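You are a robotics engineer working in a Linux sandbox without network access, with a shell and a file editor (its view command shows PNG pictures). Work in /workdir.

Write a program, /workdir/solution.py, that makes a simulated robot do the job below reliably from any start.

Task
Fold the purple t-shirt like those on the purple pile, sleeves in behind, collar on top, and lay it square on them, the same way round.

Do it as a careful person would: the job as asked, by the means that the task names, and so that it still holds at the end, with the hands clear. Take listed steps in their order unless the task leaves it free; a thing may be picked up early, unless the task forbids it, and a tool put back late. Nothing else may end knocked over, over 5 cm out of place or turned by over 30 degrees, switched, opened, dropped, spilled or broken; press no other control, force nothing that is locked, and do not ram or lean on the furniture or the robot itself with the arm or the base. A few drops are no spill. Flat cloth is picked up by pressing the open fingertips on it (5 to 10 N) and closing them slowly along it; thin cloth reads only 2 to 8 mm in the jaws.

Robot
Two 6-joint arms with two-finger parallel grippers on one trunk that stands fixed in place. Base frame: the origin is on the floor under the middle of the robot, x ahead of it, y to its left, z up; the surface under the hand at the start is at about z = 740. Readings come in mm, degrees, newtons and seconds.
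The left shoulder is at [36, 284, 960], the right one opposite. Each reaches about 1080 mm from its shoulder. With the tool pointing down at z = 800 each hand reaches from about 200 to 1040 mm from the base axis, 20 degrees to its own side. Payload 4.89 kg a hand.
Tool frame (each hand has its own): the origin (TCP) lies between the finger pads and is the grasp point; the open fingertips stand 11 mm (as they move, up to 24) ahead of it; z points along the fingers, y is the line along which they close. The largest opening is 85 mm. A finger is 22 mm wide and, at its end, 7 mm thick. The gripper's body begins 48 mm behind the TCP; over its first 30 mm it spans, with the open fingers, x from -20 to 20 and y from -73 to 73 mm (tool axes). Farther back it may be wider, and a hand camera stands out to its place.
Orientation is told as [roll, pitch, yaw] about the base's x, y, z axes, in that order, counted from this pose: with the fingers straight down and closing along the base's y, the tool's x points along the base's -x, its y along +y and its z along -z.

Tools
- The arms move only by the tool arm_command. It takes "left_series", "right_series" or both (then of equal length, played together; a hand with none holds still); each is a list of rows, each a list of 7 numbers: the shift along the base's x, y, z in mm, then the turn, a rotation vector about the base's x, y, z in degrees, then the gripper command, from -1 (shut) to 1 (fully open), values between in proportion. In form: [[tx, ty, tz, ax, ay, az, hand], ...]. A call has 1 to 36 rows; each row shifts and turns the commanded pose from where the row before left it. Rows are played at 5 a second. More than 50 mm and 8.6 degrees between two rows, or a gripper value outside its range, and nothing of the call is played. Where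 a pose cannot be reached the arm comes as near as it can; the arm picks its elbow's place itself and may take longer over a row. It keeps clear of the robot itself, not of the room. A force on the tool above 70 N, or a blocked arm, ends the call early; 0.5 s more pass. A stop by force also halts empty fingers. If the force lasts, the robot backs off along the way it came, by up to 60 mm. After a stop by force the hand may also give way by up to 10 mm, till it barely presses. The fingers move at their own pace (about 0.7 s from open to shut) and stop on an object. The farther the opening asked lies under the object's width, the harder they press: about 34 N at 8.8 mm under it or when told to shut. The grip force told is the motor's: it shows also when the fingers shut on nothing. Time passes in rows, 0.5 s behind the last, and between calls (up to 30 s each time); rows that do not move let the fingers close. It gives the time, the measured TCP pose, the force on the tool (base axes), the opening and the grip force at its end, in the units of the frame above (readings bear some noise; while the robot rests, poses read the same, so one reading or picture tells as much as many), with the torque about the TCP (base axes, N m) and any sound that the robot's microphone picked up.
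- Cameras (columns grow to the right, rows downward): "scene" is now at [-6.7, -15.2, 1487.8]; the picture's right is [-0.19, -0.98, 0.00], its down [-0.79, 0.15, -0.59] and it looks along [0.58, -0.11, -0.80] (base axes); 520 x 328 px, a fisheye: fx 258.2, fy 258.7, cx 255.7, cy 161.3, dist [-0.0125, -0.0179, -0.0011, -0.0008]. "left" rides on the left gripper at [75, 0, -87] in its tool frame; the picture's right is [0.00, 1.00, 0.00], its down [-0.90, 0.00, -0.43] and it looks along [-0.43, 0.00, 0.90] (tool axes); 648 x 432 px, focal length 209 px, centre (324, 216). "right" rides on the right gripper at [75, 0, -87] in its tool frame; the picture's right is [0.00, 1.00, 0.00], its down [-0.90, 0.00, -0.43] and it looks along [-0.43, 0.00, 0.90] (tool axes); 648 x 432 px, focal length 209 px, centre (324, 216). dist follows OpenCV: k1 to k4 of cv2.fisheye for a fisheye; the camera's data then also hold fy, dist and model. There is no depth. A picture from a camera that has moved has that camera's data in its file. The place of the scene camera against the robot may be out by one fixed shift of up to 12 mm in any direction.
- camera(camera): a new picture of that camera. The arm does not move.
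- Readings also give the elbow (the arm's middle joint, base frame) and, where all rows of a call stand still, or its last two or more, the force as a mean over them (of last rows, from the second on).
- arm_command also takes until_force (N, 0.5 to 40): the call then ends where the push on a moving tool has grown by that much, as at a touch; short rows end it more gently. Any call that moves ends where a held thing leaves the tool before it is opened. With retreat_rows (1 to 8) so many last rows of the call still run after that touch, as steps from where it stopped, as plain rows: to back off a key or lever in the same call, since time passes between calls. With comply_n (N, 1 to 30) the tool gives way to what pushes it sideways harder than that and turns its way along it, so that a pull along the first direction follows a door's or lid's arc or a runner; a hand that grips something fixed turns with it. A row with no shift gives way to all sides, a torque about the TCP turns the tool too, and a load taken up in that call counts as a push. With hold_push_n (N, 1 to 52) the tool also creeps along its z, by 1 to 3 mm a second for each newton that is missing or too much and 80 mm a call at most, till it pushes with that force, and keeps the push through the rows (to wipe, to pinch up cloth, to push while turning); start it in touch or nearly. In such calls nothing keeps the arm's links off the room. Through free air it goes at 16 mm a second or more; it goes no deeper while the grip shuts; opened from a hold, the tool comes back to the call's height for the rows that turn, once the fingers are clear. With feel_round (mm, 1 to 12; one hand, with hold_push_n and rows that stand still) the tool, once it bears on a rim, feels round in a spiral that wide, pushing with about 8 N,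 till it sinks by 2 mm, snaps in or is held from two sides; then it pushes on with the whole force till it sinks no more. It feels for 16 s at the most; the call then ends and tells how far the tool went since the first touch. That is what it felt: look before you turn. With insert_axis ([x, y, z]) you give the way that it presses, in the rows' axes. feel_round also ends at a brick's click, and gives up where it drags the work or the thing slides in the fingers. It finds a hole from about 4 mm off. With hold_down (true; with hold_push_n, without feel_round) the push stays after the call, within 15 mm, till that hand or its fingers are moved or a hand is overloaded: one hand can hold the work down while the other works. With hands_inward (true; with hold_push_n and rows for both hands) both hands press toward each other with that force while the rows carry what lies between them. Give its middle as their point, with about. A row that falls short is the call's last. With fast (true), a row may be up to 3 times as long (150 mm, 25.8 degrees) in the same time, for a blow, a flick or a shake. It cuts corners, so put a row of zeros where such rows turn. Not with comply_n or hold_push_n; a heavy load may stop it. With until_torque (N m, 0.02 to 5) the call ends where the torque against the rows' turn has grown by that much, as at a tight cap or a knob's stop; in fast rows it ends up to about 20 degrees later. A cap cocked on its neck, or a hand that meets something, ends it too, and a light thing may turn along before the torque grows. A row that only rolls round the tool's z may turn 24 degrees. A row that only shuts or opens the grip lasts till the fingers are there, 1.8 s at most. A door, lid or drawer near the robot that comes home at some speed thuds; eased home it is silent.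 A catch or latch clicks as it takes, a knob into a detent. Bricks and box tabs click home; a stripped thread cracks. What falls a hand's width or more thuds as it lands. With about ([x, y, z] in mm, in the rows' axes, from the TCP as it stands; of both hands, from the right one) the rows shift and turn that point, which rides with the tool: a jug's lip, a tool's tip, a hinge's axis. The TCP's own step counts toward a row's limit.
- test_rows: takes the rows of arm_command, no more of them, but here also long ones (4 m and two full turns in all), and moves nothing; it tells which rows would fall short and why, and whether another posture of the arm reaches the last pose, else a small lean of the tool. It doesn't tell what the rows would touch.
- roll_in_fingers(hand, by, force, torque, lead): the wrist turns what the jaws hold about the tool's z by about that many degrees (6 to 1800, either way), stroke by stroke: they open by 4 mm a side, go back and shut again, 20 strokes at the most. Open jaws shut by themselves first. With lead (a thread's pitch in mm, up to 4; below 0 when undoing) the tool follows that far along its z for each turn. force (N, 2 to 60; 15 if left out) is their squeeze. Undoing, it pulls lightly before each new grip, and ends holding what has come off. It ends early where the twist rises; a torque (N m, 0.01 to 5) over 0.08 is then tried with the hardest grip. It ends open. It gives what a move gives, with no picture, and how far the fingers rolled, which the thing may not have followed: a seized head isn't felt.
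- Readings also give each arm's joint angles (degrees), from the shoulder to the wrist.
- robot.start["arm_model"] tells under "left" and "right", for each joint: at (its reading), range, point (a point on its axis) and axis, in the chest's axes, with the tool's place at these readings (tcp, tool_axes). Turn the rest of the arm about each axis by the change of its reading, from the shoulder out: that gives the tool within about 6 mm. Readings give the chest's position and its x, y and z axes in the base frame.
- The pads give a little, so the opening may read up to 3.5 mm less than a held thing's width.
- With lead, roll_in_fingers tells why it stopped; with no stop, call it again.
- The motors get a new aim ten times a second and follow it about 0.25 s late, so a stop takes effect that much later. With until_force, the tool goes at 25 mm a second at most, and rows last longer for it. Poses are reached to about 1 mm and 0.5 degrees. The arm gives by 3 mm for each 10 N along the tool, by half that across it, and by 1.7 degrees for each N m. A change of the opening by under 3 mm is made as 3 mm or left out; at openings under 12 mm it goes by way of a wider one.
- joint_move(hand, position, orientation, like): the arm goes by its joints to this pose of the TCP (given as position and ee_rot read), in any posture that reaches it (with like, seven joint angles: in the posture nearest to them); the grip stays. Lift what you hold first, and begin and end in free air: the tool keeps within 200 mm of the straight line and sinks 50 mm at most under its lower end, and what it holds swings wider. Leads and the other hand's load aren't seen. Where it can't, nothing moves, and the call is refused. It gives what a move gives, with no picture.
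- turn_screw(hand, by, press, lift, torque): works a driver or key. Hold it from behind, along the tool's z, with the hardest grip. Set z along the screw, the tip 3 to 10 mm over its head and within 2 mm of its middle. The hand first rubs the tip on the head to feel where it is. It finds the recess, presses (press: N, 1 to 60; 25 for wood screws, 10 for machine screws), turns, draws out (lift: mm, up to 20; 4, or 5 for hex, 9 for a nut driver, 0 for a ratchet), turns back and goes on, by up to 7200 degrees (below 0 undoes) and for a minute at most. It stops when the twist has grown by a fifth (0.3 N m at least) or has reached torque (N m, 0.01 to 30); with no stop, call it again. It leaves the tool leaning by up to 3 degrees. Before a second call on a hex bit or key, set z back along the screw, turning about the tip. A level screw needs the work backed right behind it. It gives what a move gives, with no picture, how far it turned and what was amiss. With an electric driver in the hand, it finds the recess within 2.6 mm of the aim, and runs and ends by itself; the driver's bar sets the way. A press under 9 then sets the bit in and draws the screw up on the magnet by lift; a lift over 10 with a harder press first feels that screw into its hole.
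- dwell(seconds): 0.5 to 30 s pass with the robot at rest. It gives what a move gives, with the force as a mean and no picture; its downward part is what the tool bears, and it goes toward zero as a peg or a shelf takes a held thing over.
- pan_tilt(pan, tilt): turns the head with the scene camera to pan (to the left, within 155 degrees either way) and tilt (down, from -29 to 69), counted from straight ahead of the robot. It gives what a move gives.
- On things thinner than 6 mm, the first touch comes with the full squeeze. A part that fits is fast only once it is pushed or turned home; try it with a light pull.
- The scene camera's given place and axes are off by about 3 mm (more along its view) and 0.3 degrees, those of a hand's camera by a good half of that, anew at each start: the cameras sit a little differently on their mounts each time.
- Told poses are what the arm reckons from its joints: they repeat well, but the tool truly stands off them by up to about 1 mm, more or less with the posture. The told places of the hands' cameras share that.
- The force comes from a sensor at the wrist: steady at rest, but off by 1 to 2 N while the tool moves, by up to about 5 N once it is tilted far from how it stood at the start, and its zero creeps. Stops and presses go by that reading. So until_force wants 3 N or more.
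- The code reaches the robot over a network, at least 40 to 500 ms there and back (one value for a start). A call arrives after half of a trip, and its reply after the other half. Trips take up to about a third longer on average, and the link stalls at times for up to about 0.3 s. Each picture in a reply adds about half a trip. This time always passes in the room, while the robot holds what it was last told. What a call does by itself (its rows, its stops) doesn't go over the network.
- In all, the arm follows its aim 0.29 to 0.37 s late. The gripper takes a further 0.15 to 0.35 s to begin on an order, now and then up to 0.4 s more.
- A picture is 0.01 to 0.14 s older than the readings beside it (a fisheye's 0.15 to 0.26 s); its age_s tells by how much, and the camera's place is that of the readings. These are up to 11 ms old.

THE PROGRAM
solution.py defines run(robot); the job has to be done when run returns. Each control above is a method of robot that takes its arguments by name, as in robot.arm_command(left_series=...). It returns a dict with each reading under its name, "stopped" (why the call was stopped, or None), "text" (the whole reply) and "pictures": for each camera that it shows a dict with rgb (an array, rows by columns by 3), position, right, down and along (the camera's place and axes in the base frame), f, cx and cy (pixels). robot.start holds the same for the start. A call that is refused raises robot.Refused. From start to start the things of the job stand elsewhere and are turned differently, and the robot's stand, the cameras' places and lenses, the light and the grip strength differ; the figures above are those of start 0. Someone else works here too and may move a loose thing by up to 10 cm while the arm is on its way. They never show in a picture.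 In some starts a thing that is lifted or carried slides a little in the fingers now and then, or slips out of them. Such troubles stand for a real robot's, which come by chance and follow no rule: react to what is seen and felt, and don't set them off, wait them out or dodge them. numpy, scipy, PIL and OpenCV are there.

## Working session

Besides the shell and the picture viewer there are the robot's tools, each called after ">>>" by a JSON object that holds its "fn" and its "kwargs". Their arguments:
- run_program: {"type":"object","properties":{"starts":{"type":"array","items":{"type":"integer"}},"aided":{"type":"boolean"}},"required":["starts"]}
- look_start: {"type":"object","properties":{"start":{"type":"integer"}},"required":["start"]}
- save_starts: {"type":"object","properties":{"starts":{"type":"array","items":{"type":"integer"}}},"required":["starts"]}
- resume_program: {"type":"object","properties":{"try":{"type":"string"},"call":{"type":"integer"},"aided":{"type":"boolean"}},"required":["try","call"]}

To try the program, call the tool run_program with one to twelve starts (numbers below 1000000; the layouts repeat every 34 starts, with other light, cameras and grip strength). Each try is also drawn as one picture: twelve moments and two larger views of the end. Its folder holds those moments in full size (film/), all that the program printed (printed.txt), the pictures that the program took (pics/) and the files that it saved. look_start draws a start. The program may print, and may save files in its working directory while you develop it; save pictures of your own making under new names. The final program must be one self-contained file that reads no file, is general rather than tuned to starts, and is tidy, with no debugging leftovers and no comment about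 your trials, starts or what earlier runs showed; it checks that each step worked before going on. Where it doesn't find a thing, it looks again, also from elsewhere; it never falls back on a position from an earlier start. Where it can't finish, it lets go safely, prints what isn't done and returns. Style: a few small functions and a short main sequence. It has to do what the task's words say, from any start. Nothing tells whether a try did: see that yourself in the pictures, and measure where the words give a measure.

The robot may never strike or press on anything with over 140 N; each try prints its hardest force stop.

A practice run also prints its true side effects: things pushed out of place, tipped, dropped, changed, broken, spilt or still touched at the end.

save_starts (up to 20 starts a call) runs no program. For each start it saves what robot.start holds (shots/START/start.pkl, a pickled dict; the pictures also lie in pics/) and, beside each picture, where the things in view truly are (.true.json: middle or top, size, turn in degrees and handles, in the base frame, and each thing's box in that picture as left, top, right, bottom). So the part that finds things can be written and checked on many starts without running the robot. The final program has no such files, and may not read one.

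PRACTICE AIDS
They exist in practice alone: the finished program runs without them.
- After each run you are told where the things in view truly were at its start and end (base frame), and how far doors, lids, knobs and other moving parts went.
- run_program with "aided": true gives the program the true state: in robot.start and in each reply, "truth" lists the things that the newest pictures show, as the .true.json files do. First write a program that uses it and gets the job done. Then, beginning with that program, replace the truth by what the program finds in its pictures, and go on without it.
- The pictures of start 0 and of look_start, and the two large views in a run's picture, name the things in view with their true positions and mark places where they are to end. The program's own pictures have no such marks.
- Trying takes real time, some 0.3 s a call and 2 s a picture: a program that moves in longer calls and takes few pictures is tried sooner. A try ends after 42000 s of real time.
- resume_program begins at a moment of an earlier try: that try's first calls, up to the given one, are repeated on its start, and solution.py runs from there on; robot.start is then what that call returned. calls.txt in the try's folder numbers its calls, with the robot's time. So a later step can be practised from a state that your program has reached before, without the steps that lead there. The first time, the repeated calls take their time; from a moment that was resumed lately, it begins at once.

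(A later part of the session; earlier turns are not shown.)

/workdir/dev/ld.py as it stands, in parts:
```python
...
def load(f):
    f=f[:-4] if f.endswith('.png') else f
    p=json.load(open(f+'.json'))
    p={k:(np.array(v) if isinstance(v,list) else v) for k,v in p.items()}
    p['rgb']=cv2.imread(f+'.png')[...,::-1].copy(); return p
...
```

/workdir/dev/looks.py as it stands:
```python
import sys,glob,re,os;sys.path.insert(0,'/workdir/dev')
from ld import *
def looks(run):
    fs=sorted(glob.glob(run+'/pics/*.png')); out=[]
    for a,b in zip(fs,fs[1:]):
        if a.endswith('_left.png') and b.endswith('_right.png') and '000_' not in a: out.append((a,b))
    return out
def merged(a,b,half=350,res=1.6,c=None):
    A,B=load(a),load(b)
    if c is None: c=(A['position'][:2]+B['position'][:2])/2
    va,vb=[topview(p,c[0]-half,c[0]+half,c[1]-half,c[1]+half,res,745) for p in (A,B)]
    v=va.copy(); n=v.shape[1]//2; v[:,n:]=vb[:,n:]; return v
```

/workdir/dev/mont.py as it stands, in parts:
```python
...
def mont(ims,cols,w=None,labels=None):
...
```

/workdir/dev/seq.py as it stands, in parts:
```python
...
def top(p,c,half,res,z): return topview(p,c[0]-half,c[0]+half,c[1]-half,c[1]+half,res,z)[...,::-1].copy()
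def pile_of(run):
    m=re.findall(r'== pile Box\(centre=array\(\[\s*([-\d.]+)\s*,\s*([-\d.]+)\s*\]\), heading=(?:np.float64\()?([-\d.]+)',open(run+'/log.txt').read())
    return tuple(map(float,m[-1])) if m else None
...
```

```bash
cd /workdir; ls runs | tail -30; ls runs/008_start8 runs/008_start8/pics runs/008_start8/film; tail -40 runs/008_start8/log.txt | cut -c1-330
```

```text
005_start10
005_start2
006_start0
006_start12
006_start4
006_start7
007_start0
007_start11
007_start17
007_start18
007_start21
007_start22
007_start24
007_start26
007_start30
007_start31
007_start4
007_start7
008_start0
008_start10
008_start11
008_start15
008_start2
008_start27
008_start30
008_start33
008_start4
008_start5
008_start8
008_start9
runs/008_start8:
calls.txt
film
film.png
log.txt
pics
printed.txt
solution.py

runs/008_start8/film:
00_0s.png
01_5s.png
02_31s.png
03_44s.png
04_58s.png
05_74s.png
06_96s.png
07_115s.png
08_130s.png
09_146s.png
10_166s.png
11_178s.png

runs/008_start8/pics:
000_left.json
000_left.png
000_right.json
000_right.png
000_scene.json
000_scene.png
002_scene.json
002_scene.png
003_scene.json
003_scene.png
005_scene.json
005_scene.png
006_left.json
006_left.png
007_right.json
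007_right.png
020_scene.json
020_scene.png
021_left.json
021_left.png
022_right.json
022_right.png
035_scene.json
035_scene.png
036_left.json
036_left.png
037_right.json
037_right.png
044_scene.json
044_scene.png
051_scene.json
051_scene.png
052_left.json
052_left.png
053_right.json
053_right.png
059_scene.json
059_scene.png
066_scene.json
066_scene.png
067_left.json
067_left.png
068_right.json
068_right.png
073_scene.json
073_scene.png
079_right.json
079_right.png
082_scene.json
082_scene.png
083_left.json
083_left.png
084_right.json
084_right.png
089_scene.json
089_scene.png
091_scene.json
091_scene.png
093_scene.json
093_scene.png
099_right.json
099_right.png
101_scene.json
101_scene.png
#55 arm_co  t=126.0 real=4010 l(882 345 766|0 0 -119|F 1 0 7|o 3.5) r(676 -21 766|-0 0 61|F -1 -1 8|o 2.9) 
     T 445 92 751 | 701 -55 742 | 847 302 741 | 548 450 752 N 824 420 742 {'top_z': 761.0, 'lies_open': 0.87}
== fold 1.8 Box(centre=array([602., 203.]), heading=np.float64(150.44999612376537), length=0, width=0) 150.44999612376537
#56 arm_co  t=130.3 real=4171 l(676 403 1139|0 0 -119|F -0 -0 -0|o 3.5) r(467 37 1139|-0 0 61|F -0 0 -0|o 2.9) 
     T 466 25 855 | 475 21 1083 | 657 345 955 | 610 361 770 N 695 430 1023 {'top_z': 1125.0, 'lies_open': 0.14}
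#57 camera scene
#58 arm_co  t=136.7 real=4514 l(718 378 770|-45 0 -119|F -1 -1 2|o 3.3) r(511 14 770|45 0 61|F -2 -2 -1|o 2.4) 
     T 388 71 742 | 459 31 747 | 548 407 748 | 614 353 741 N 642 461 742 {'top_z': 773.0, 'lies_open': 0.52}
#59 arm_co  t=138.3 real=4587 l(718 378 770|-45 0 -119|F -1 -1 2|o 24.4) r(511 14 770|45 0 61|F -2 -2 -0|o 23.5) 
     T 388 71 742 | 458 31 747 | 548 408 748 | 614 353 741 N 640 463 742 {'top_z': 772.0, 'lies_open': 0.52}
#60 arm_co  t=141.4 real=4637 l(726 373 881|-0 0 -119|F 0 -0 0|o 24.0) r(519 9 882|0 -0 60|F -0 -0 -0|o 23.5) 
#61 arm_co  t=143.1 real=4641 l(727 373 880|-0 0 -119|F 0 0 -1|o 24.0) r(476 -183 1011|0 -0 90|F 0 0 -0|o 85.1) 
#62 camera right
== pile Box(centre=array([ 488.8, -218.8]), heading=np.float64(7.768084582894623), length=np.float64(212.44994272639403), width=np.float64(194.9511086416181))
#63 arm_co  t=146.2 real=4650 l(511 384 1192|-0 0 -90|F 0 0 0|o 85.1) r(511 124 1192|-0 0 90|F 1 -1 0|o 85.1) 
#64 camera scene
#65 camera left
#66 camera right
== strip Box(centre=array([522.9, 257.4]), heading=np.float64(60.4875281428437), length=np.float64(473.2765360494989), width=np.float64(197.25451124657263)) 10.970047307365746 5418.75 [67.6  8.6]
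#67 arm_co  t=151.1 real=4705 l(452 298 776|0 -0 -29|F 0 0 -0|o 36.7) r(594 217 777|0 0 151|F -0 0 0|o 36.3) 
#68 arm_co  t=154.2 real=4838 l(453 298 768|0 -1 -29|F -0 0 8|o 5.3) r(595 217 768|-0 0 151|F -1 -1 8|o 5.3) 
     T 392 85 742 | 464 40 747 | 540 399 747 | 610 346 741 N 631 456 742 {'top_z': 772.0, 'lies_open': 0.5}
#69 arm_co  t=157.2 real=4946 l(451 298 1069|0 0 -29|F 0 -0 -1|o 5.3) r(594 217 1068|-2 0 151|F 0 -0 -0|o 4.8) 
     T 466 275 821 | 599 200 811 | 510 263 875 | 492 270 869 N 531 281 814 {'top_z': 1059.0, 'lies_open': 0.11}
#70 camera scene
#71 arm_co  t=161.3 real=5124 l(595 -122 1067|-0 -0 -82|F -0 1 -0|o 4.4) r(616 -284 1069|-0 -0 98|F -0 0 -0|o 4.8) 
     T 588 -143 818 | 602 -304 812 | 601 -192 873 | 599 -169 866 N 635 -199 814 {'top_z': 1058.0, 'lies_open': 0.11}
#72 camera scene
#73 arm_co  t=165.5 real=5237 l(360 -153 819|35 0 -82|F 2 0 1|o 4.4) r(390 -317 822|-13 -4 98|F 0 1 0|o 4.4) 
     T 555 -146 795 | 569 -317 767 | 542 -213 787 | 529 -176 800 N 608 -201 782 {'top_z': 820.0, 'lies_open': 0.3}
#74 camera scene
#75 arm_co  t=167.1 real=5289 l(359 -153 819|35 0 -82|F 2 0 1|o 24.0) r(391 -317 822|-13 -4 98|F 0 0 1|o 24.4) 
     T 557 -146 791 | 570 -317 766 | 543 -213 787 | 532 -176 798 N 609 -202 783 {'top_z': 820.0, 'lies_open': 0.31}
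#76 arm_co  t=169.1 real=5323 l(352 -155 932|0 -0 -82|F 0 -0 0|o 24.4) r(387 -318 937|-0 0 98|F -0 -0 -1|o 24.4) 
     T 557 -146 792 | 570 -317 766 | 543 -213 787 | 532 -176 798 N 609 -202 783 {'top_z': 821.0, 'lies_open': 0.31}
#77 arm_co  t=172.8 real=5331 l(440 450 1182|-0 0 0|F -0 -1 0|o 84.7) r(387 -319 937|-0 -0 98|F 0 -0 -0|o 24.4) 
#78 arm_co  t=174.5 real=5335 l(440 450 1182|-0 0 0|F 0 -0 -0|o 84.7) r(490 -188 1012|0 0 90|F 0 -1 0|o 84.7) 
#79 camera right
#80 arm_co  t=177.9 real=5345 l(440 450 1182|-0 0 0|F 0 -0 0|o 84.7) r(439 -450 1182|0 -0 -0|F 0 -0 -0|o 84.7) 
#81 camera scene
```

```bash
cd /workdir; cat dev/seq.py dev/mont.py dev/ld.py; cat mock/full.py mock/world.py
```

```text
import sys,re;sys.path[:0]=['/workdir/dev','/workdir/mock']
from looks import *
def top(p,c,half,res,z): return topview(p,c[0]-half,c[0]+half,c[1]-half,c[1]+half,res,z)[...,::-1].copy()
def pile_of(run):
    m=re.findall(r'== pile Box\(centre=array\(\[\s*([-\d.]+)\s*,\s*([-\d.]+)\s*\]\), heading=(?:np.float64\()?([-\d.]+)',open(run+'/log.txt').read())
    return tuple(map(float,m[-1])) if m else None
if __name__=='__main__':
    b=sys.argv[1]; runs=['runs/%s_start%s'%(b,s) for s in sys.argv[2:]] or sorted(glob.glob('runs/%s_start*'%b),key=lambda r:int(r.split('start')[1])); ims=[];lab=[];N=7
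    for r in runs:
        L=looks(r)[1:]; row=[merged(a,b,340,2.4)[...,::-1] for a,b in L]; l=[r.split('start')[1]+' '+a[-12:-9] for a,b in L]
        P=pile_of(r)
        if P: row.append(top(load(sorted(glob.glob(r+'/pics/*right.png'))[-1]),P,190,380/283,795)); l.append('end')
        row=row[-N:]; l=l[-N:]; ims+=row+[np.zeros((9,9,3),np.uint8)]*(N-len(row)); lab+=l+['']*(N-len(l))
    cv2.imwrite('/tmp/m.png',mont(ims,N,None,lab))
import cv2,numpy as np,sys
def mont(ims,cols,w=None,labels=None):
    out=[]
    for i,im in enumerate(ims):
        if isinstance(im,str): im=cv2.imread(im)
        if w: im=cv2.resize(im,(w,int(im.shape[0]*w/im.shape[1])),interpolation=cv2.INTER_AREA if w<im.shape[1] else cv2.INTER_CUBIC)
        im=im.copy()
        if labels: 
            cv2.putText(im,str(labels[i]),(4,16),0,0.5,(0,0,0),3);cv2.putText(im,str(labels[i]),(4,16),0,0.5,(0,255,255),1)
        out.append(im)
    H=max(i.shape[0] for i in out);W=max(i.shape[1] for i in out)
    rows=(len(out)+cols-1)//cols
    M=np.zeros((rows*H,cols*W,3),np.uint8)
    for i,im in enumerate(out): M[i//cols*H:i//cols*H+im.shape[0],i%cols*W:i%cols*W+im.shape[1]]=im
    return M
if __name__=='__main__':
    o,cols,w=sys.argv[1],int(sys.argv[2]),int(sys.argv[3]);f=sys.argv[4:]
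    cv2.imwrite(o,mont(f,cols,w,[x[-24:] for x in f]))
import json,cv2,numpy as np,sys
sys.path.insert(0,'/workdir/dev')
from lib import *
from mont import mont
def load(f):
    f=f[:-4] if f.endswith('.png') else f
    p=json.load(open(f+'.json'))
    p={k:(np.array(v) if isinstance(v,list) else v) for k,v in p.items()}
    p['rgb']=cv2.imread(f+'.png')[...,::-1].copy(); return p
def save(f,rgb): cv2.imwrite(f,rgb[...,::-1])
from world import *
from par import pmap
import time,os,io,re
def heap(W,seed):
    f='/tmp/heap_%d.npy'%seed; c=W.c
    if not os.path.exists(f):
        r=np.random.RandomState(seed); c.flat((5000,5000),r.uniform(0,360),r.choice([-1,1])); c.run(.2); A=c.A; k=r.randint(len(c.tri)); p=c.X[c.tri[k]].mean(0)
        A['AI'][:3]=c.tri[k]; A['AW'][0]=(1/3,1/3,1/3,.3); c.j.set(na=1); ph=r.rand()*6
        path=[p+(0,0,z) for z in np.arange(0,600,7)]; path+=[path[-1]]*30; path+=[p+(45*np.sin(z/55+ph)*min(1,(600-z)/99),45*np.cos(z/55+ph)*min(1,(600-z)/99),z) for z in np.arange(600,40,-4)]
        for a,b in zip(path,path[1:]): A['A0'][0,:3]=a; A['A1'][0,:3]=b; c.run(.02)
        c.j.set(na=0); c.run(1); np.save(f,c.X.copy()); print('heap',seed,c.cross())
    X=np.load(f); X[:,:2]-=(X[:,:2].min(0)+X[:,:2].max(0))/2; X[:,:2]+=W.tee['centre'][:2]
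    while W.pile.outside(X).min()<25: X[:,:2]+=W.pile.axes()[1]*10
    c.put(X); c.run(0.3)
def one(n,seed,V={},flat=None,**kw):
    S=mk.module('/workdir/dev/tail.py'); S.V.update(V); S.OUT[0]=open('/tmp/mock_%d_%d.txt'%(n,seed),'w'); np.set_printoptions(suppress=True,precision=1,linewidth=200)
    W=World(n,seed,**kw); ims=[]
    if flat==1:
        r=np.random.RandomState(seed); B=S.Bench(W.table,W.pile); h=r.uniform(0,360)
        _,F=B.best([h],lambda h,at:10*B.cover(at,(-230,230),(-250,250))+S.strain('left',at(0,0),900)+S.strain('right',at(0,0),1000)); flat=(F.centre,h,r.choice([1,-1]))
    if flat: W.c.flat(*flat); W.c.run(0.3)
    else: heap(W,seed)
    W.begin(); look=S.look
    def spy(*a):
        r=look(*a); ims.append(W.top(half=330,res=2.6)); return r
    S.look=spy; t=time.time(); S.run_plain(S.Log(W)); ims.append(W.top(W.pile.centre,200,400/253))
    print(n,seed,'t=%.0f real=%.0f'%(W.t,time.time()-t),W.notes,W.neat() if W.pile.outside(W.c.X.mean(0))<0 else None,flush=True); return ims
def show(R,n=8):
    R=[r or [] for r in R]; cv2.imwrite('/tmp/m.png',mont(sum([(r[:n-1]+r[n-1:][-1:]+[np.zeros((9,9,3),np.uint8)]*n)[:n] for r in R],[]),n))
if __name__=='__main__':
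    show(pmap(one,[tuple(map(int,a.split(':'))) for a in sys.argv[1:]]))
import sys,pickle,json,numpy as np,cv2
sys.path[:0]=['/workdir/dev','/workdir/mock']
from scipy.spatial.transform import Rotation as Rot
from cloth import Cloth
from mont import mont
import mk
S0=mk.module(only='abd')
HANDS=('left','right'); R0=np.diag([-1.,1,-1]); Z=740.
def tipz(w): return np.interp(w,[0,30,45,60,85],[24,23.5,21.8,18.9,10.9])
def layout(n):
    st=pickle.load(open('/workdir/shots/%d/start.pkl'%n,'rb')); T=json.load(open('/workdir/shots/%d/pics/000_scene.true.json'%n))['things']
    P=sorted([t for t in T if t['name'].startswith('folded')],key=lambda t:-t['centre'][2]); tee=[t for t in T if t['name']=='purple t-shirt'][0]
    return st,[S0.Box(np.array(p['centre'][:2]),p['yaw']+90,244,215) for p in P],tee,S0.find_table(st['pictures'].values())
def segdist(p1,q1,p2,q2):
    t=np.linspace(0,1,9)[:,None]; return np.linalg.norm((p1+(q1-p1)*t)[:,None]-(p2+(q2-p2)*t)[None],axis=-1).min()
class World:
    class Refused(Exception): pass
    def __init__(s,n=0,seed=0,layers=9,slip=0.0,**kw):
        s.st,s.piles,s.tee,s.table=layout(n); s.pile=s.piles[0]; s.c=Cloth(**kw); s.rng=np.random.RandomState(seed); s.layers=layers; s.slip=slip
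        s.c.j.set(pilec=(*s.pile.centre,0),pileu=(*s.pile.axes()[0],0),pilev=(*s.pile.axes()[1],0))
        s.p={h:np.array(s.st[h+'_position'],float) for h in HANDS}; s.r={h:Rot.from_euler('xyz',s.st[h+'_ee_rot'],degrees=True) for h in HANDS}
        s.w={h:85. for h in HANDS}; s.want=dict(s.w); s.hold={h:None for h in HANDS}; s.t=0.; s.quiet=0; s.notes=[]; s.F={h:np.zeros(3) for h in HANDS}; s.film=[]; s.every=None; s.npinch=0
        s.scene={k:v for k,v in s.st['pictures']['scene'].items() if k!='rgb'}; s.head=list(s.st['head pan, tilt']); s.rays={}; s.pinches=[]
    def note(s,x):
        if not s.notes or s.notes[-1][1][:12]!=x[:12] or s.t-s.notes[-1][0]>5: s.notes.append((round(s.t,1),x))
    def begin(s):
        s.start={**s.st,**s.reply()}; s.start['pictures']={k:s.picture(k) for k in('scene',*HANDS)}; return s
    def reply(s,stopped=None):
        o={'clock':s.t,'stopped':stopped,'text':stopped or '','pictures':{}}
        for h in HANDS:
            o[h+'_position']=s.p[h].tolist(); o[h+'_ee_rot']=s.r[h].as_euler('xyz',degrees=True).tolist(); o[h+'_contact_force']=s.F[h].tolist()
            o[h+'_opening']=max(s.w[h],1.6+.4*s.hold[h]['n']) if s.hold[h] else s.w[h]
        k=s.c.X[s.c.key]+(0,0,Z); o['truth']=[{'name':'purple t-shirt','own_corners':k[:4].tolist(),'neck':k[4].tolist(),'centre':(s.c.X.mean(0)+(0,0,Z)).tolist()}]
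        return o
    def M(s,h): return s.r[h].as_matrix()@R0
    def under(s,xy):
        X=s.c.X; t=s.c.tri; a=X[t[:,0]]; ab=X[t[:,1]]-a; ac=X[t[:,2]]-a; ap=xy-a[:,:2]; det=ab[:,0]*ac[:,1]-ab[:,1]*ac[:,0]+1e-9
        u=(ap[:,0]*ac[:,1]-ap[:,1]*ac[:,0])/det; v=(ab[:,0]*ap[:,1]-ab[:,1]*ap[:,0])/det; k=np.flatnonzero((u>=0)&(v>=0)&(u+v<=1))
        z=a[k,2]+ab[k,2]*u[k]+ac[k,2]*v[k]; return [(k[i],np.array([1-u[k[i]]-v[k[i]],u[k[i]],v[k[i]]]),z[i]) for i in np.argsort(z) if z[i]<s.floor(xy)+70]
    def floor(s,xy): return 41. if s.pile.outside(xy)<0 else 0.
    def grab(s,h):
        M=s.M(h); w=s.w[h]; tip=s.p[h]+M[:,2]*tipz(w)-(0,0,Z); y=S0.unit(M[:2,1]); x=S0.across(y); pts=[]; n=0
        for sg in(1,0,-1):
            for a in(-8,8):
                hit=s.under(tip[:2]+sg*y*(w/2+1.5)+a*x)[-s.layers:]; n+=len(hit)*abs(sg)/2
                pts+=[(k,b,sg,a,i,len(hit)) for i,(k,b,z) in enumerate(hit)]
        between=sum(len(s.under(tip[:2]+y*u+a*x))>0 for u in np.arange(-w/2+1,w/2,2) for a in(-8,0,8))*2/3
        if not pts or between<9: s.note('missed pinch '+h); return
        P=np.array([b@s.c.X[s.c.tri[k]] for k,b,*_ in pts]); uv=np.array([b@s.c.uv[s.c.tri[k],:2] for k,b,*_ in pts])
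        end=np.array([[a*np.sign(x@M[:2,0]),sg*(4+s.c.thick*i),23 if sg else 23-np.sqrt(w*w/4-16)+s.c.thick*(m-1-i)] for k,b,sg,a,i,m in pts]); s.npinch+=1
        s.hold[h]=dict(k=[p[0] for p in pts],b=np.array([p[1] for p in pts]),loc=(P+(0,0,Z)-s.p[h])@M,end=end,w=w,n=n,last=P,sg=np.array([p[2] for p in pts]),open=None,
                       drop=s.t+s.rng.uniform(2,8) if s.rng.rand()<s.slip else 1e9)
        s.pinches.append((round(s.t),h,uv.round()))
    def tick(s):
        A=s.c.A; n=0; sl={}
        for h in HANDS:
            g=s.hold[h]
            if not g: continue
            f=np.clip(1-s.w[h]/g['w'],0,1) if g['open'] is None else 1; loc=g['loc']+(g['end']-g['loc'])*(f,f,np.sqrt(f*(2-f)))
            if g['open'] is not None: loc=loc+np.outer(g['sg'],(0,s.w[h]/2,0))+(0,0,tipz(s.w[h])-24)
            P=s.p[h]+loc@s.M(h).T-(0,0,Z); m=len(P); sl[h]=slice(n,n+m)
            A['AI'][n*3:(n+m)*3]=s.c.tri[g['k']].ravel(); A['AW'][sl[h],:3]=g['b']; A['AW'][sl[h],3]=np.where(g['sg']==0,0.1*(g['open'] is None),0.1); A['A0'][sl[h],:3]=g['last']; A['A1'][sl[h],:3]=P; g['last']=P; n+=m
            s.quiet=0
        s.c.j.set(na=n); s.t+=0.02
        if s.quiet<15:
            X=s.c.X.copy(); s.c.run(0.02); s.quiet=s.quiet+1 if np.abs(s.c.X-X).max()<0.12 else 0
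        for h in HANDS: s.F[h]=0.7*s.F[h]-0.3*(A['AF'][sl[h],:3].sum(0)*(0.08/len(s.c.X))/s.c.dt**2/40/1000 if h in sl else 0)
        if s.every and round(s.t/0.02)%round(s.every/0.02)==0: s.film.append(s.c.X.copy())
    def check(s):
        parts={}
        for h in HANDS:
            M=s.M(h); P=lambda *v:s.p[h]+M@v; tip=P(0,0,22)
            if not 150<S0.arm_span(h,type('P',(),dict(point=tip-0.0*M[:,2],pointing=lambda _=None:M[:,2]))())<812: s.note('out of reach %s %s'%(h,tip.round()))
            yb=np.interp(s.w[h],[0,85],[25,52])
            parts[h]=[(P(0,0,15),P(0,0,-40),14+s.w[h]/2),(P(0,yb,-60),P(0,-yb,-60),22),(P(0,0,-100),P(0,0,-200),42),(P(85,-25,-100),P(85,25,-100),28),(P(0,0,-242),P(0,0,-290),60)]
            w5=P(0,0,-242); ow=np.r_[S0.along(S0.arm_heading(h,w5)),0]; w4=w5-100*S0.unit(np.cross(M[:,2],np.r_[S0.across(ow[:2]),0])); lat=S0.SIDE[h]*np.r_[S0.across(ow[:2]),0]
            parts[h]+=[(w5,w4,45),(w4,w4+127*lat,45)]
            low=min(min(a[2],b[2])-r-Z-s.floor(a[:2]) for a,b,r in parts[h][1:])
            if low<0: s.note('hand body on table %s %.0f'%(h,low))
        d=min(segdist(a,b,c,e)-r-q for a,b,r in parts['left'] for c,e,q in parts['right'])
        if d<0: s.note('hands collide %.0f'%d)
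    def arm_command(s,left_series=None,right_series=None,until_force=None,hold_push_n=None,fast=False,insert_axis=None,**kw):
        ser={h:np.array(v,float) for h,v in zip(HANDS,(left_series,right_series)) if v is not None}; N=len(next(iter(ser.values()))); k=3 if fast else 1
        for v in ser.values():
            if len(v)!=N or N>36 or np.linalg.norm(v[:,:3],axis=1).max()>50*k or np.linalg.norm(v[:,3:6],axis=1).max()>8.6*k or np.abs(v[:,6]).max()>1 or not np.isfinite(v).all(): raise s.Refused('rows')
        if hold_push_n:
            for h in ser:
                tip=s.p[h]+s.M(h)[:,2]*tipz(s.w[h]); lean=np.hypot(*s.M(h)[:2,2]); dz=Z+s.floor(tip[:2])+3+11*lean-tip[2]
                s.p[h]=s.p[h]+(0,0,max(dz,-80))
        aim={h:[s.p[h].copy(),s.r[h]] for h in ser}; mid={h:s.p[h].copy() for h in ser}; F0={h:s.F[h].copy() for h in ser}; stop=None
        for i in range(N+1):
            row={h:(v[i] if i<N and not stop else np.r_[np.zeros(6),s.want[h]/42.5-1]) for h,v in ser.items()}
            n=25 if i==N else 10
            if until_force: n=max(n,int(max(np.linalg.norm(r[:3]) for r in row.values())/0.5))
            for h in ser: s.want[h]=(row[h][6]+1)*42.5
            if all(not r[:6].any() for r in row.values()): n=max(n,int(max(abs(s.want[h]-s.w[h]) for h in ser)/(0.8 if hold_push_n else 2.4))+1)
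            if stop and i<N: continue
            for _ in range(n):
                for h in ser:
                    aim[h][0]+=row[h][:3]/n; mid[h]+=(aim[h][0]-mid[h])*0.28; s.p[h]=s.p[h]+(mid[h]-s.p[h])*0.28
                    if row[h][3:6].any(): s.r[h]=Rot.from_rotvec(row[h][3:6]/n,degrees=True)*s.r[h]
                    tip=s.p[h]+s.M(h)[:,2]*tipz(s.w[h]); height=tip[2]-Z-s.floor(tip[:2])-11*np.hypot(*s.M(h)[:2,2])
                    if height<-6: s.note('pressed into table %s'%h)
                    if s.want[h]<s.w[h]-1 and s.hold[h] is None and hold_push_n and not getattr(s,'tried'+h,0): s.grab(h); setattr(s,'tried'+h,1)
                    if s.want[h]>s.w[h]+1:
                        setattr(s,'tried'+h,0)
                        if s.hold[h] and s.hold[h]['open'] is None:
                            if height<5 and np.hypot(*s.M(h)[:2,2])<0.75: s.hold[h]['open']=1
                            else: s.hold[h]=None
                    g=s.hold[h]
                    if g and g['open'] and (height>6 or s.w[h]>g['w']): s.hold[h]=None
                    r=0.8 if hold_push_n else 2.4; s.w[h]+=np.clip(s.want[h]-s.w[h],-r,r)
                    if g and s.t>g['drop'] and height>60: s.hold[h]=None; s.note('slip '+h); stop='stopped: a held thing left the tool'
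                s.tick()
                if until_force and not stop and any(2.5*np.linalg.norm(s.F[h]-F0[h])>until_force for h in ser): stop='stopped: the force on the tool changed by as much as was asked'
                if stop and i<N: break
            s.check()
            for h in ser:
                if np.linalg.norm(s.F[h])>6: s.note('pulling hard %s %.0f'%(h,np.linalg.norm(s.F[h])))
        return s.reply(stop)
    def dwell(s,seconds):
        for _ in range(int(seconds/0.02)): s.tick()
        return s.reply()
    def pan_tilt(s,pan,tilt):
        f=lambda p,t:Rot.from_euler('ZY',[p,t],degrees=True); R=f(pan,tilt)*f(*s.head).inv(); s.head=[pan,tilt]
        for k in('right','down','along'): s.scene[k]=R.apply(s.scene[k])
        return s.dwell(1.0)
    def camera(s,camera):
        o=s.dwell(0.2); o['pictures']={camera:s.picture(camera)}; return o
    def picture(s,cam):
        if cam=='scene': p=dict(s.scene); W,H=520,328
        else:
            M=s.M(cam); W,H=648,432; p=dict(position=s.p[cam]+M@(75,0,-87),right=M@(0,1,0),down=M@(-.9022,0,-.4313),along=M@(-.4313,0,.9022),f=209.,cx=324.,cy=216.)
        if cam not in s.rays:
            u,v=np.meshgrid((np.arange(W)+.5-p['cx'])/p['f'],(np.arange(H)+.5-p['cy'])/p['f']); r=np.hypot(u,v)+1e-9
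            if cam=='scene':
                a=np.linspace(0,1.3,200); t=np.interp(r,a*np.polyval([*p['dist'][::-1],1],a*a),a); s.rays[cam]=np.stack([np.sin(t)*u/r,np.sin(t)*v/r,np.cos(t)],-1).astype('f4')
            else: s.rays[cam]=np.stack([u,v,u*0+1],-1).astype('f4')
        ax=np.array([p['right'],p['down'],p['along']],'f4'); d=s.rays[cam]@ax; o=np.array(p['position'],'f4'); dz=np.minimum(d[...,2],-1e-3)
        at=lambda z:o[:2]+d[...,:2]*((Z+z-o[2])/dz)[...,None]
        im=np.zeros((H,W,3),'f4')+(110,100,95); im[s.table.outside(at(0))<0]=(225,180,125); depth=np.zeros((H,W),'f4')
        for z in(8,18,26,34,41):
            q=s.piles[int(z<20)%len(s.piles)]; xy=at(z); m=q.outside(xy)<0; im[m]=(165,110,205) if z==41 else (90,55,125); depth[m]=(dz/(Z+z-o[2]))[m]/(1 if cam!='scene' else 1)
        u=q.own(xy)+(70,0); im[m&(np.hypot(u[...,0],u[...,1])<62)&(np.hypot(u[...,0]-6,u[...,1]+26)>48)]=(245,240,225)
        X=s.c.X+(0,0,Z); px=S0.project(p,X.astype('f4')); dist=(X-o)@ax[2] if cam!='scene' else np.linalg.norm(X-o,axis=1)
        ids,bar,zb=s.c.draw(np.c_[np.clip(px,-2000,2000),np.where((dist>20)&(np.abs(px).max(1)<1900),1/np.maximum(dist,1),-1)],W,H); ids[zb<depth*0.995]=-1
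        m,col=s.c.paint(ids,bar); im[m]=col
        if cam!='scene': im[FINGERS[s.w[cam]>42]]=35
        p['rgb']=np.clip(cv2.GaussianBlur(im,(0,0),0.9)+s.rng.randn(H,W,1)*3,0,255).astype(np.uint8); return p
    def neat(s,pile=None):
        c=s.c; B=pile or s.pile; o=B.own(c.X); n=260; ids,bar,z=c.draw(np.c_[o/2+n/2,1000+c.X[:,2]],n,n); m=ids>=0; z=z[m]-1000-(41 if pile is None else 0)
        q=(np.argwhere(m)[:,::-1]-n/2)*2.; lo,hi=q.min(0),q.max(0); core=[]
        for ax in(0,1):
            cnt=m.sum(ax); k=np.flatnonzero(cnt>0.5*np.percentile(cnt[cnt>0],75)); core.append((k[[0,-1]]-n/2)*2.)
        core=np.array(core); out=np.r_[core[:,0]-lo,hi-core[:,1]].max(); uv=(c.uv[c.tri[ids[m]],:2]*bar[m][...,None]).sum(1); fr=c.side[ids[m]]>0
        neck=o[np.argmin(np.linalg.norm(c.uv-(412,0,1),axis=1)+99*(c.uv[:,2]<1))]
        r=dict(L=hi[0]-lo[0],W=hi[1]-lo[1],edge=np.abs(np.r_[lo+(122,107.5),hi-(122,107.5)]).max(),out=out,fill=100*m.sum()*4/np.prod(hi-lo+2),zmax=z.max(),zsd=z.std(),neckx=neck[0],necky=neck[1],chest=100*(fr&(uv[:,0]>200)&(np.abs(uv[:,1])<135)).mean())
        return {k:round(float(v)) for k,v in r.items()}
    def top(s,c=None,half=300,res=1.6,**kw):
        return s.c.view(s.c.X[:,:2].mean(0) if c is None else c,half,res,**kw)
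FINGERS={k:np.zeros((432,648),bool) for k in(False,True)}
for k in FINGERS: FINGERS[k][300:,200:450]=True
```

```bash
cd /workdir; rm -f /tmp/m.png; python3 - <<'E'
import sys,glob;sys.path[:0]=['dev']
from mont import mont
import cv2
ims=[];lab=[]
for s in (8,2,11):
    sc=sorted(glob.glob(f'runs/008_start{s}/pics/*scene.png'))[-4:]
    rt=sorted(glob.glob(f'runs/008_start{s}/pics/*right.png'))[-1:]
    for f in sc[:3]+rt: ims.append(f); lab.append(f[9:].replace('/pics/',' '))
cv2.imwrite('/tmp/m.png',mont(ims,4,500,lab))
E
```

```text
(no output)
```

View /tmp/m.png

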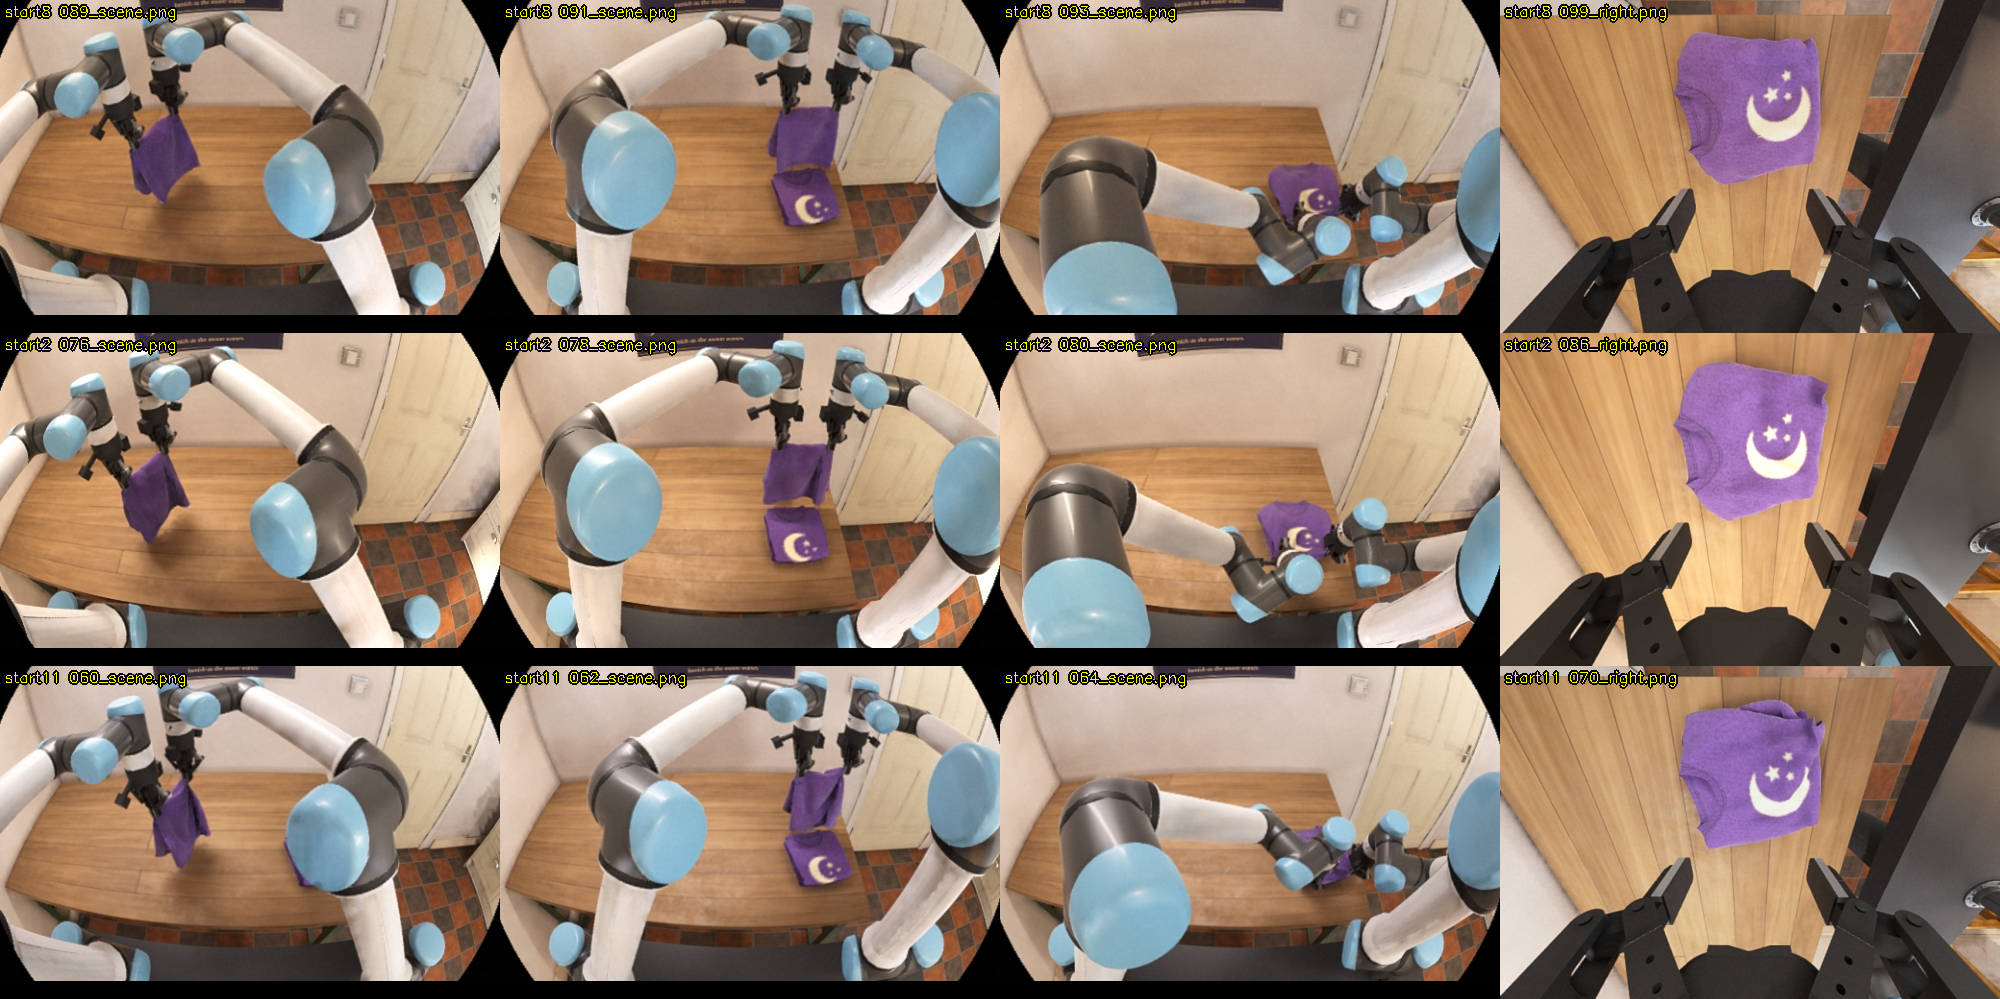

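View /workdir/runs/008_start8/film.png

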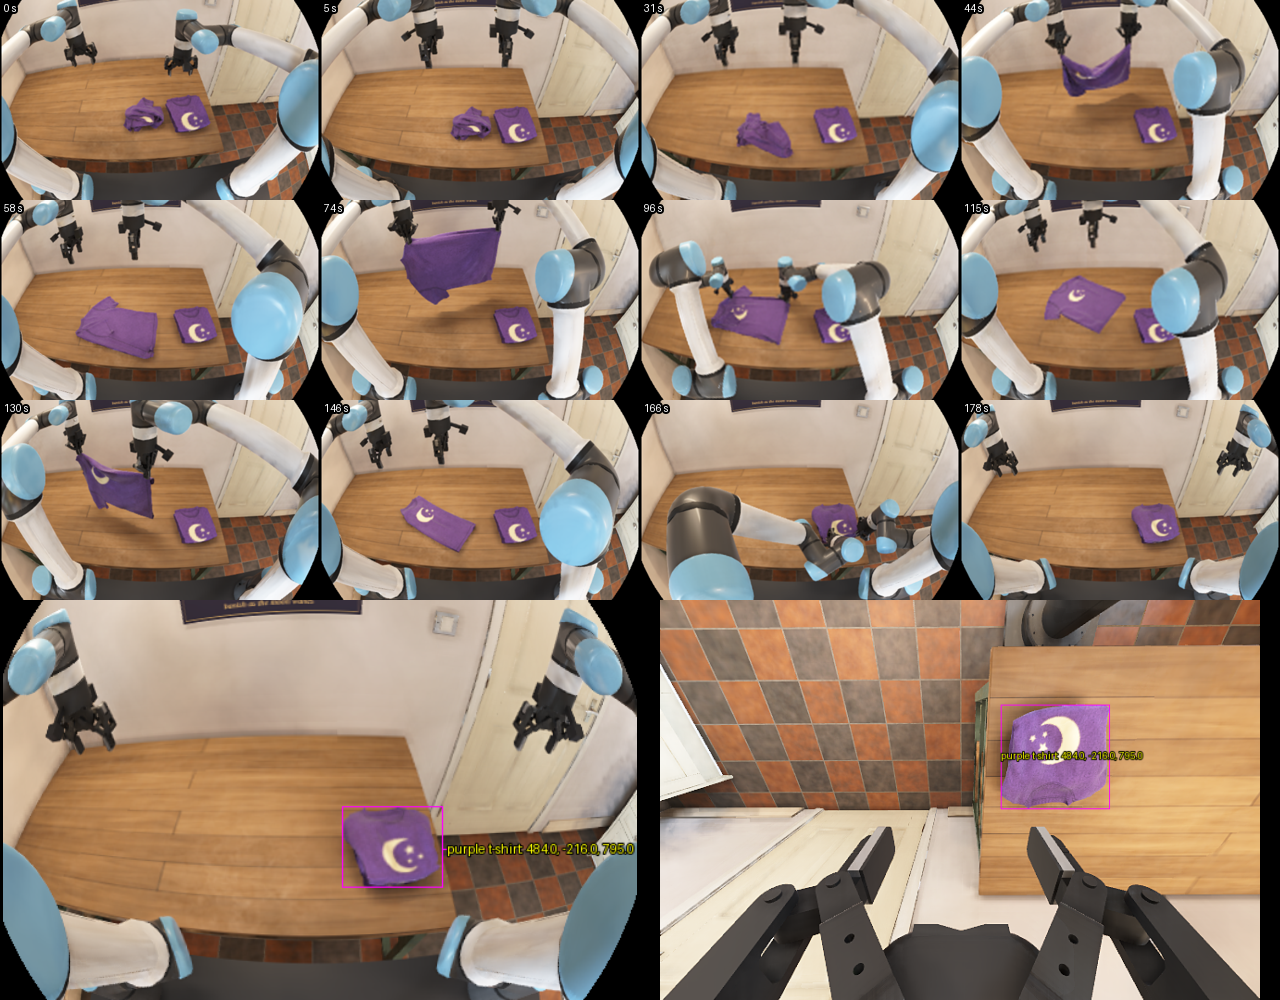

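```bash
cd /workdir
rm -f /tmp/m.png; python3 - <<'E'
import sys,glob;sys.path[:0]=['dev']
from mont import mont
import cv2
ims=[];lab=[]
for r in sorted(glob.glob('runs/007_start*')):
    for f in sorted(glob.glob(r+'/film/*.png'))[-5:-1]: ims.append(f); lab.append(f[9:].replace('/film/',' '))
cv2.imwrite('/tmp/m.png',mont(ims,8,250,lab))
E
cat dev/lib.py | sed -n 1,200p | grep -n "def " ; cat dev/looks.py; python3 - <<'E'
import json
for n in (0,3,14):
    T=json.load(open('/workdir/shots/%d/pics/000_scene.true.json'%n))
    print(T if n==0 else '')
E
```

```text
5:def rot(rpy): return Rot.from_euler('xyz',rpy,degrees=True)
6:def project(p,P):
18:def topview(p,x0,x1,y0,y1,res,z=740):
23:    def __init__(s,robot):
28:    def note(s,o,tag=''):
33:    def go(s,step=45,n=None,hold=0,tag='',**kw):
52:    def pic(s,c):
55:def tee(o):
57:def gcmd(w): return w/42.5-1
58:def tipz(w): return 24-13*(w/85)**2
59:def pinch(g,w=50,push=7,n=3,z=742,**at):
66:def rows(g,tag='',fast=False,**ser):
73:def heapframe(T):
79:def startid(robot):
import sys,glob,re,os;sys.path.insert(0,'/workdir/dev')
from ld import *
def looks(run):
    fs=sorted(glob.glob(run+'/pics/*.png')); out=[]
    for a,b in zip(fs,fs[1:]):
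        if a.endswith('_left.png') and b.endswith('_right.png') and '000_' not in a: out.append((a,b))
    return out
def merged(a,b,half=350,res=1.6,c=None):
    A,B=load(a),load(b)
    if c is None: c=(A['position'][:2]+B['position'][:2])/2
    va,vb=[topview(p,c[0]-half,c[0]+half,c[1]-half,c[1]+half,res,745) for p in (A,B)]
    v=va.copy(); n=v.shape[1]//2; v[:,n:]=vb[:,n:]; return v
{'time_s': 0.0, 'things': [{'name': 'purple t-shirt', 'centre': [530.0, -15.0, 766.0], 'corners': [[432.0, 22.0, 750.0], [520.0, -133.0, 760.0], [671.0, -9.0, 746.0], [468.0, 87.0, 747.0]], 'top_z': 822.0, 'own_corners': [[435.0, 20.0, 742.0], [568.0, -80.0, 742.0], [583.0, -57.0, 756.0], [497.0, 57.0, 741.0]], 'lies_open': 0.2, 'neck': [645.0, -64.0, 748.0], 'box': [199, 138, 261, 195]}, {'name': 'folded purple t-shirt', 'centre': [500.0, -315.0, 771.0], 'size': [215.0, 244.0, 21.0], 'yaw': -76.0, 'tilt': 0, 'foot_top_z': [761.0, 781.0], 'box': [275, 130, 349, 191]}, {'name': 'folded purple t-shirt', 'centre': [511.0, -302.0, 750.0], 'size': [215.0, 244.0, 21.0], 'yaw': -78.0, 'tilt': 0, 'foot_top_z': [738.0, 762.0], 'box': [272, 145, 344, 192]}]}
```

View /tmp/m.png

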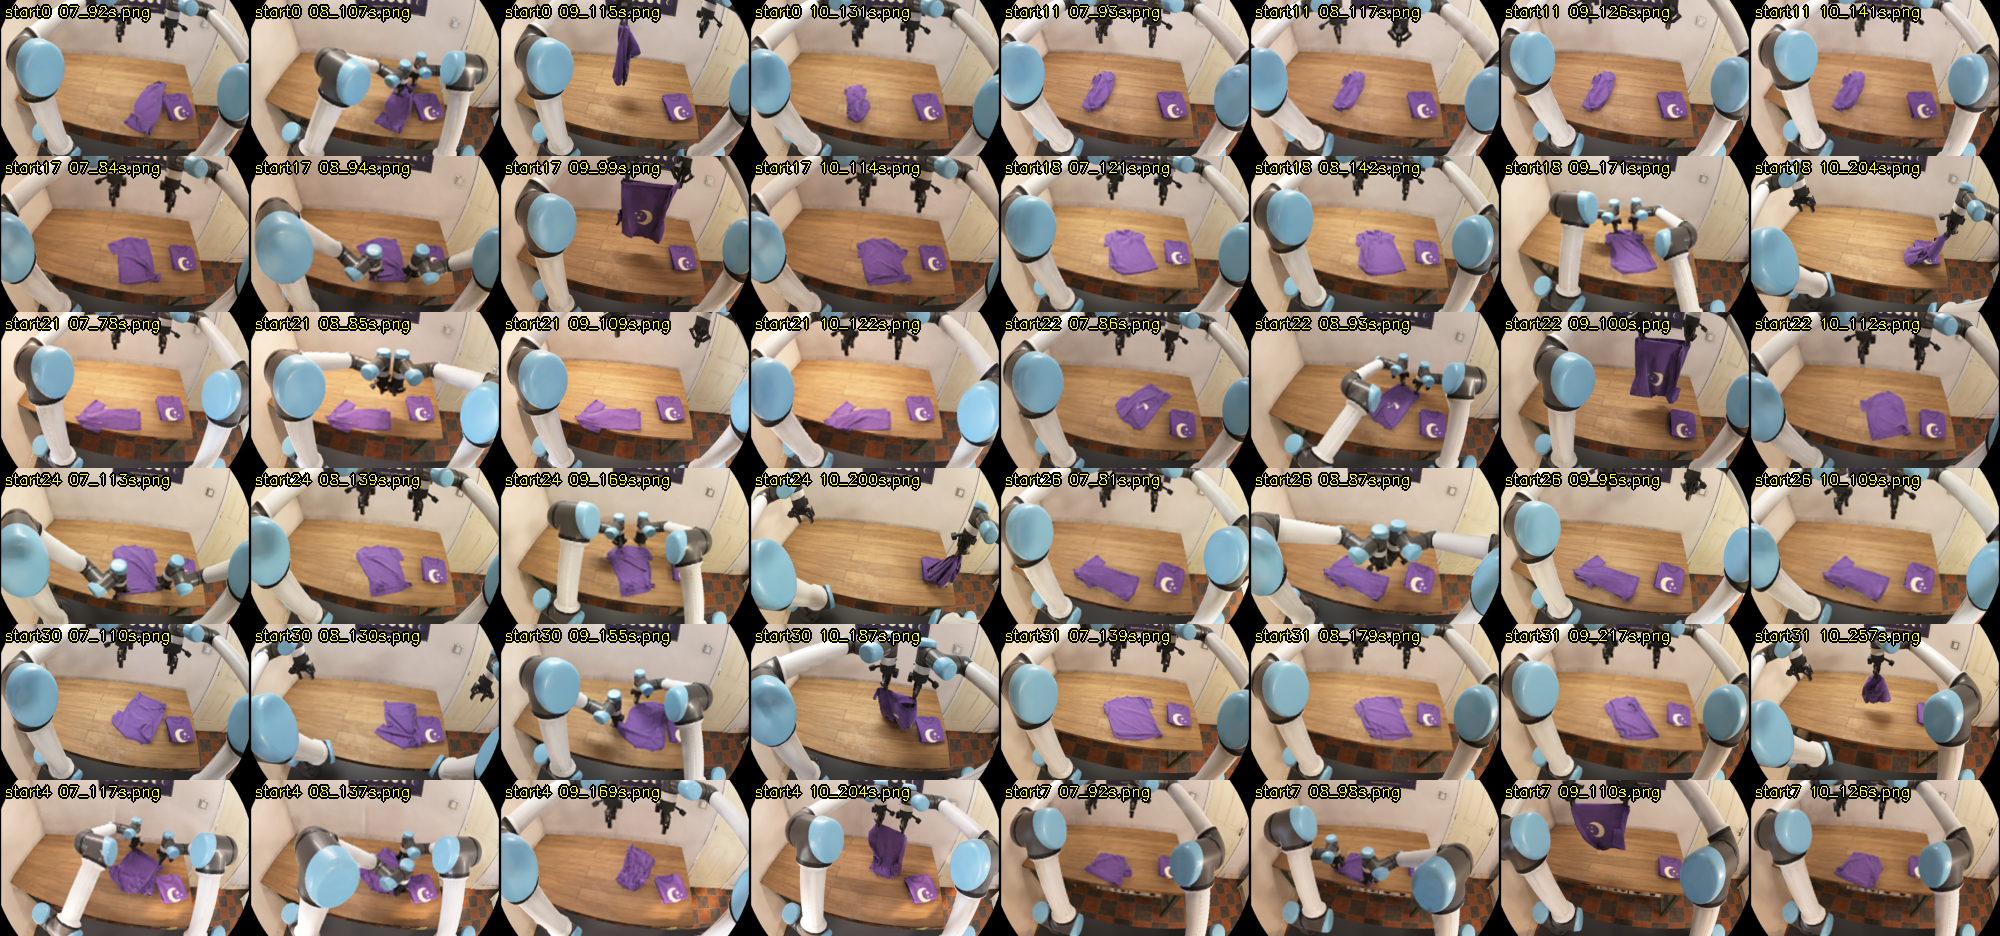

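```bash
cd /workdir; rm -f /tmp/m.png; ls runs/007_start31/pics | grep png | tr '\n' ' '; python3 - <<'E'
import sys,glob;sys.path[:0]=['dev']
from seq import *
ims=[];lab=[]
for s in (31,24):
    fs=[f for f in sorted(glob.glob(f'runs/007_start{s}/pics/*.png')) if 'scene' not in f][-12:]
    fs=fs[::2] if len(fs)>6 else fs
    for f in fs[-6:]: ims.append(cv2.imread(f)[:300,100:550]); lab.append(f[9:].replace('/pics/',' '))
for s in (8,2,11,5,10,27):
    r=f'runs/008_start{s}'; P=pile_of(r); f=sorted(glob.glob(r+'/pics/*right.png'))[-3]
    ims.append(top(load(f),P,150,1.0,781)); lab.append(f[9:].replace('/pics/',' '))
cv2.imwrite('/tmp/m.png',mont(ims,6,333,lab))
E
```

```text
000_left.png 000_right.png 000_scene.png 003_left.png 005_right.png 015_right.png 016_scene.png 024_scene.png 031_left.png 032_right.png 033_scene.png 042_scene.png 043_scene.png 050_left.png 051_right.png 052_scene.png 061_scene.png 062_scene.png 069_left.png 070_right.png 071_scene.png 089_left.png 090_right.png 107_left.png 108_right.png 117_left.png 118_right.png 124_scene.png 126_scene.png 132_right.png 133_scene.png 135_right.png 
```

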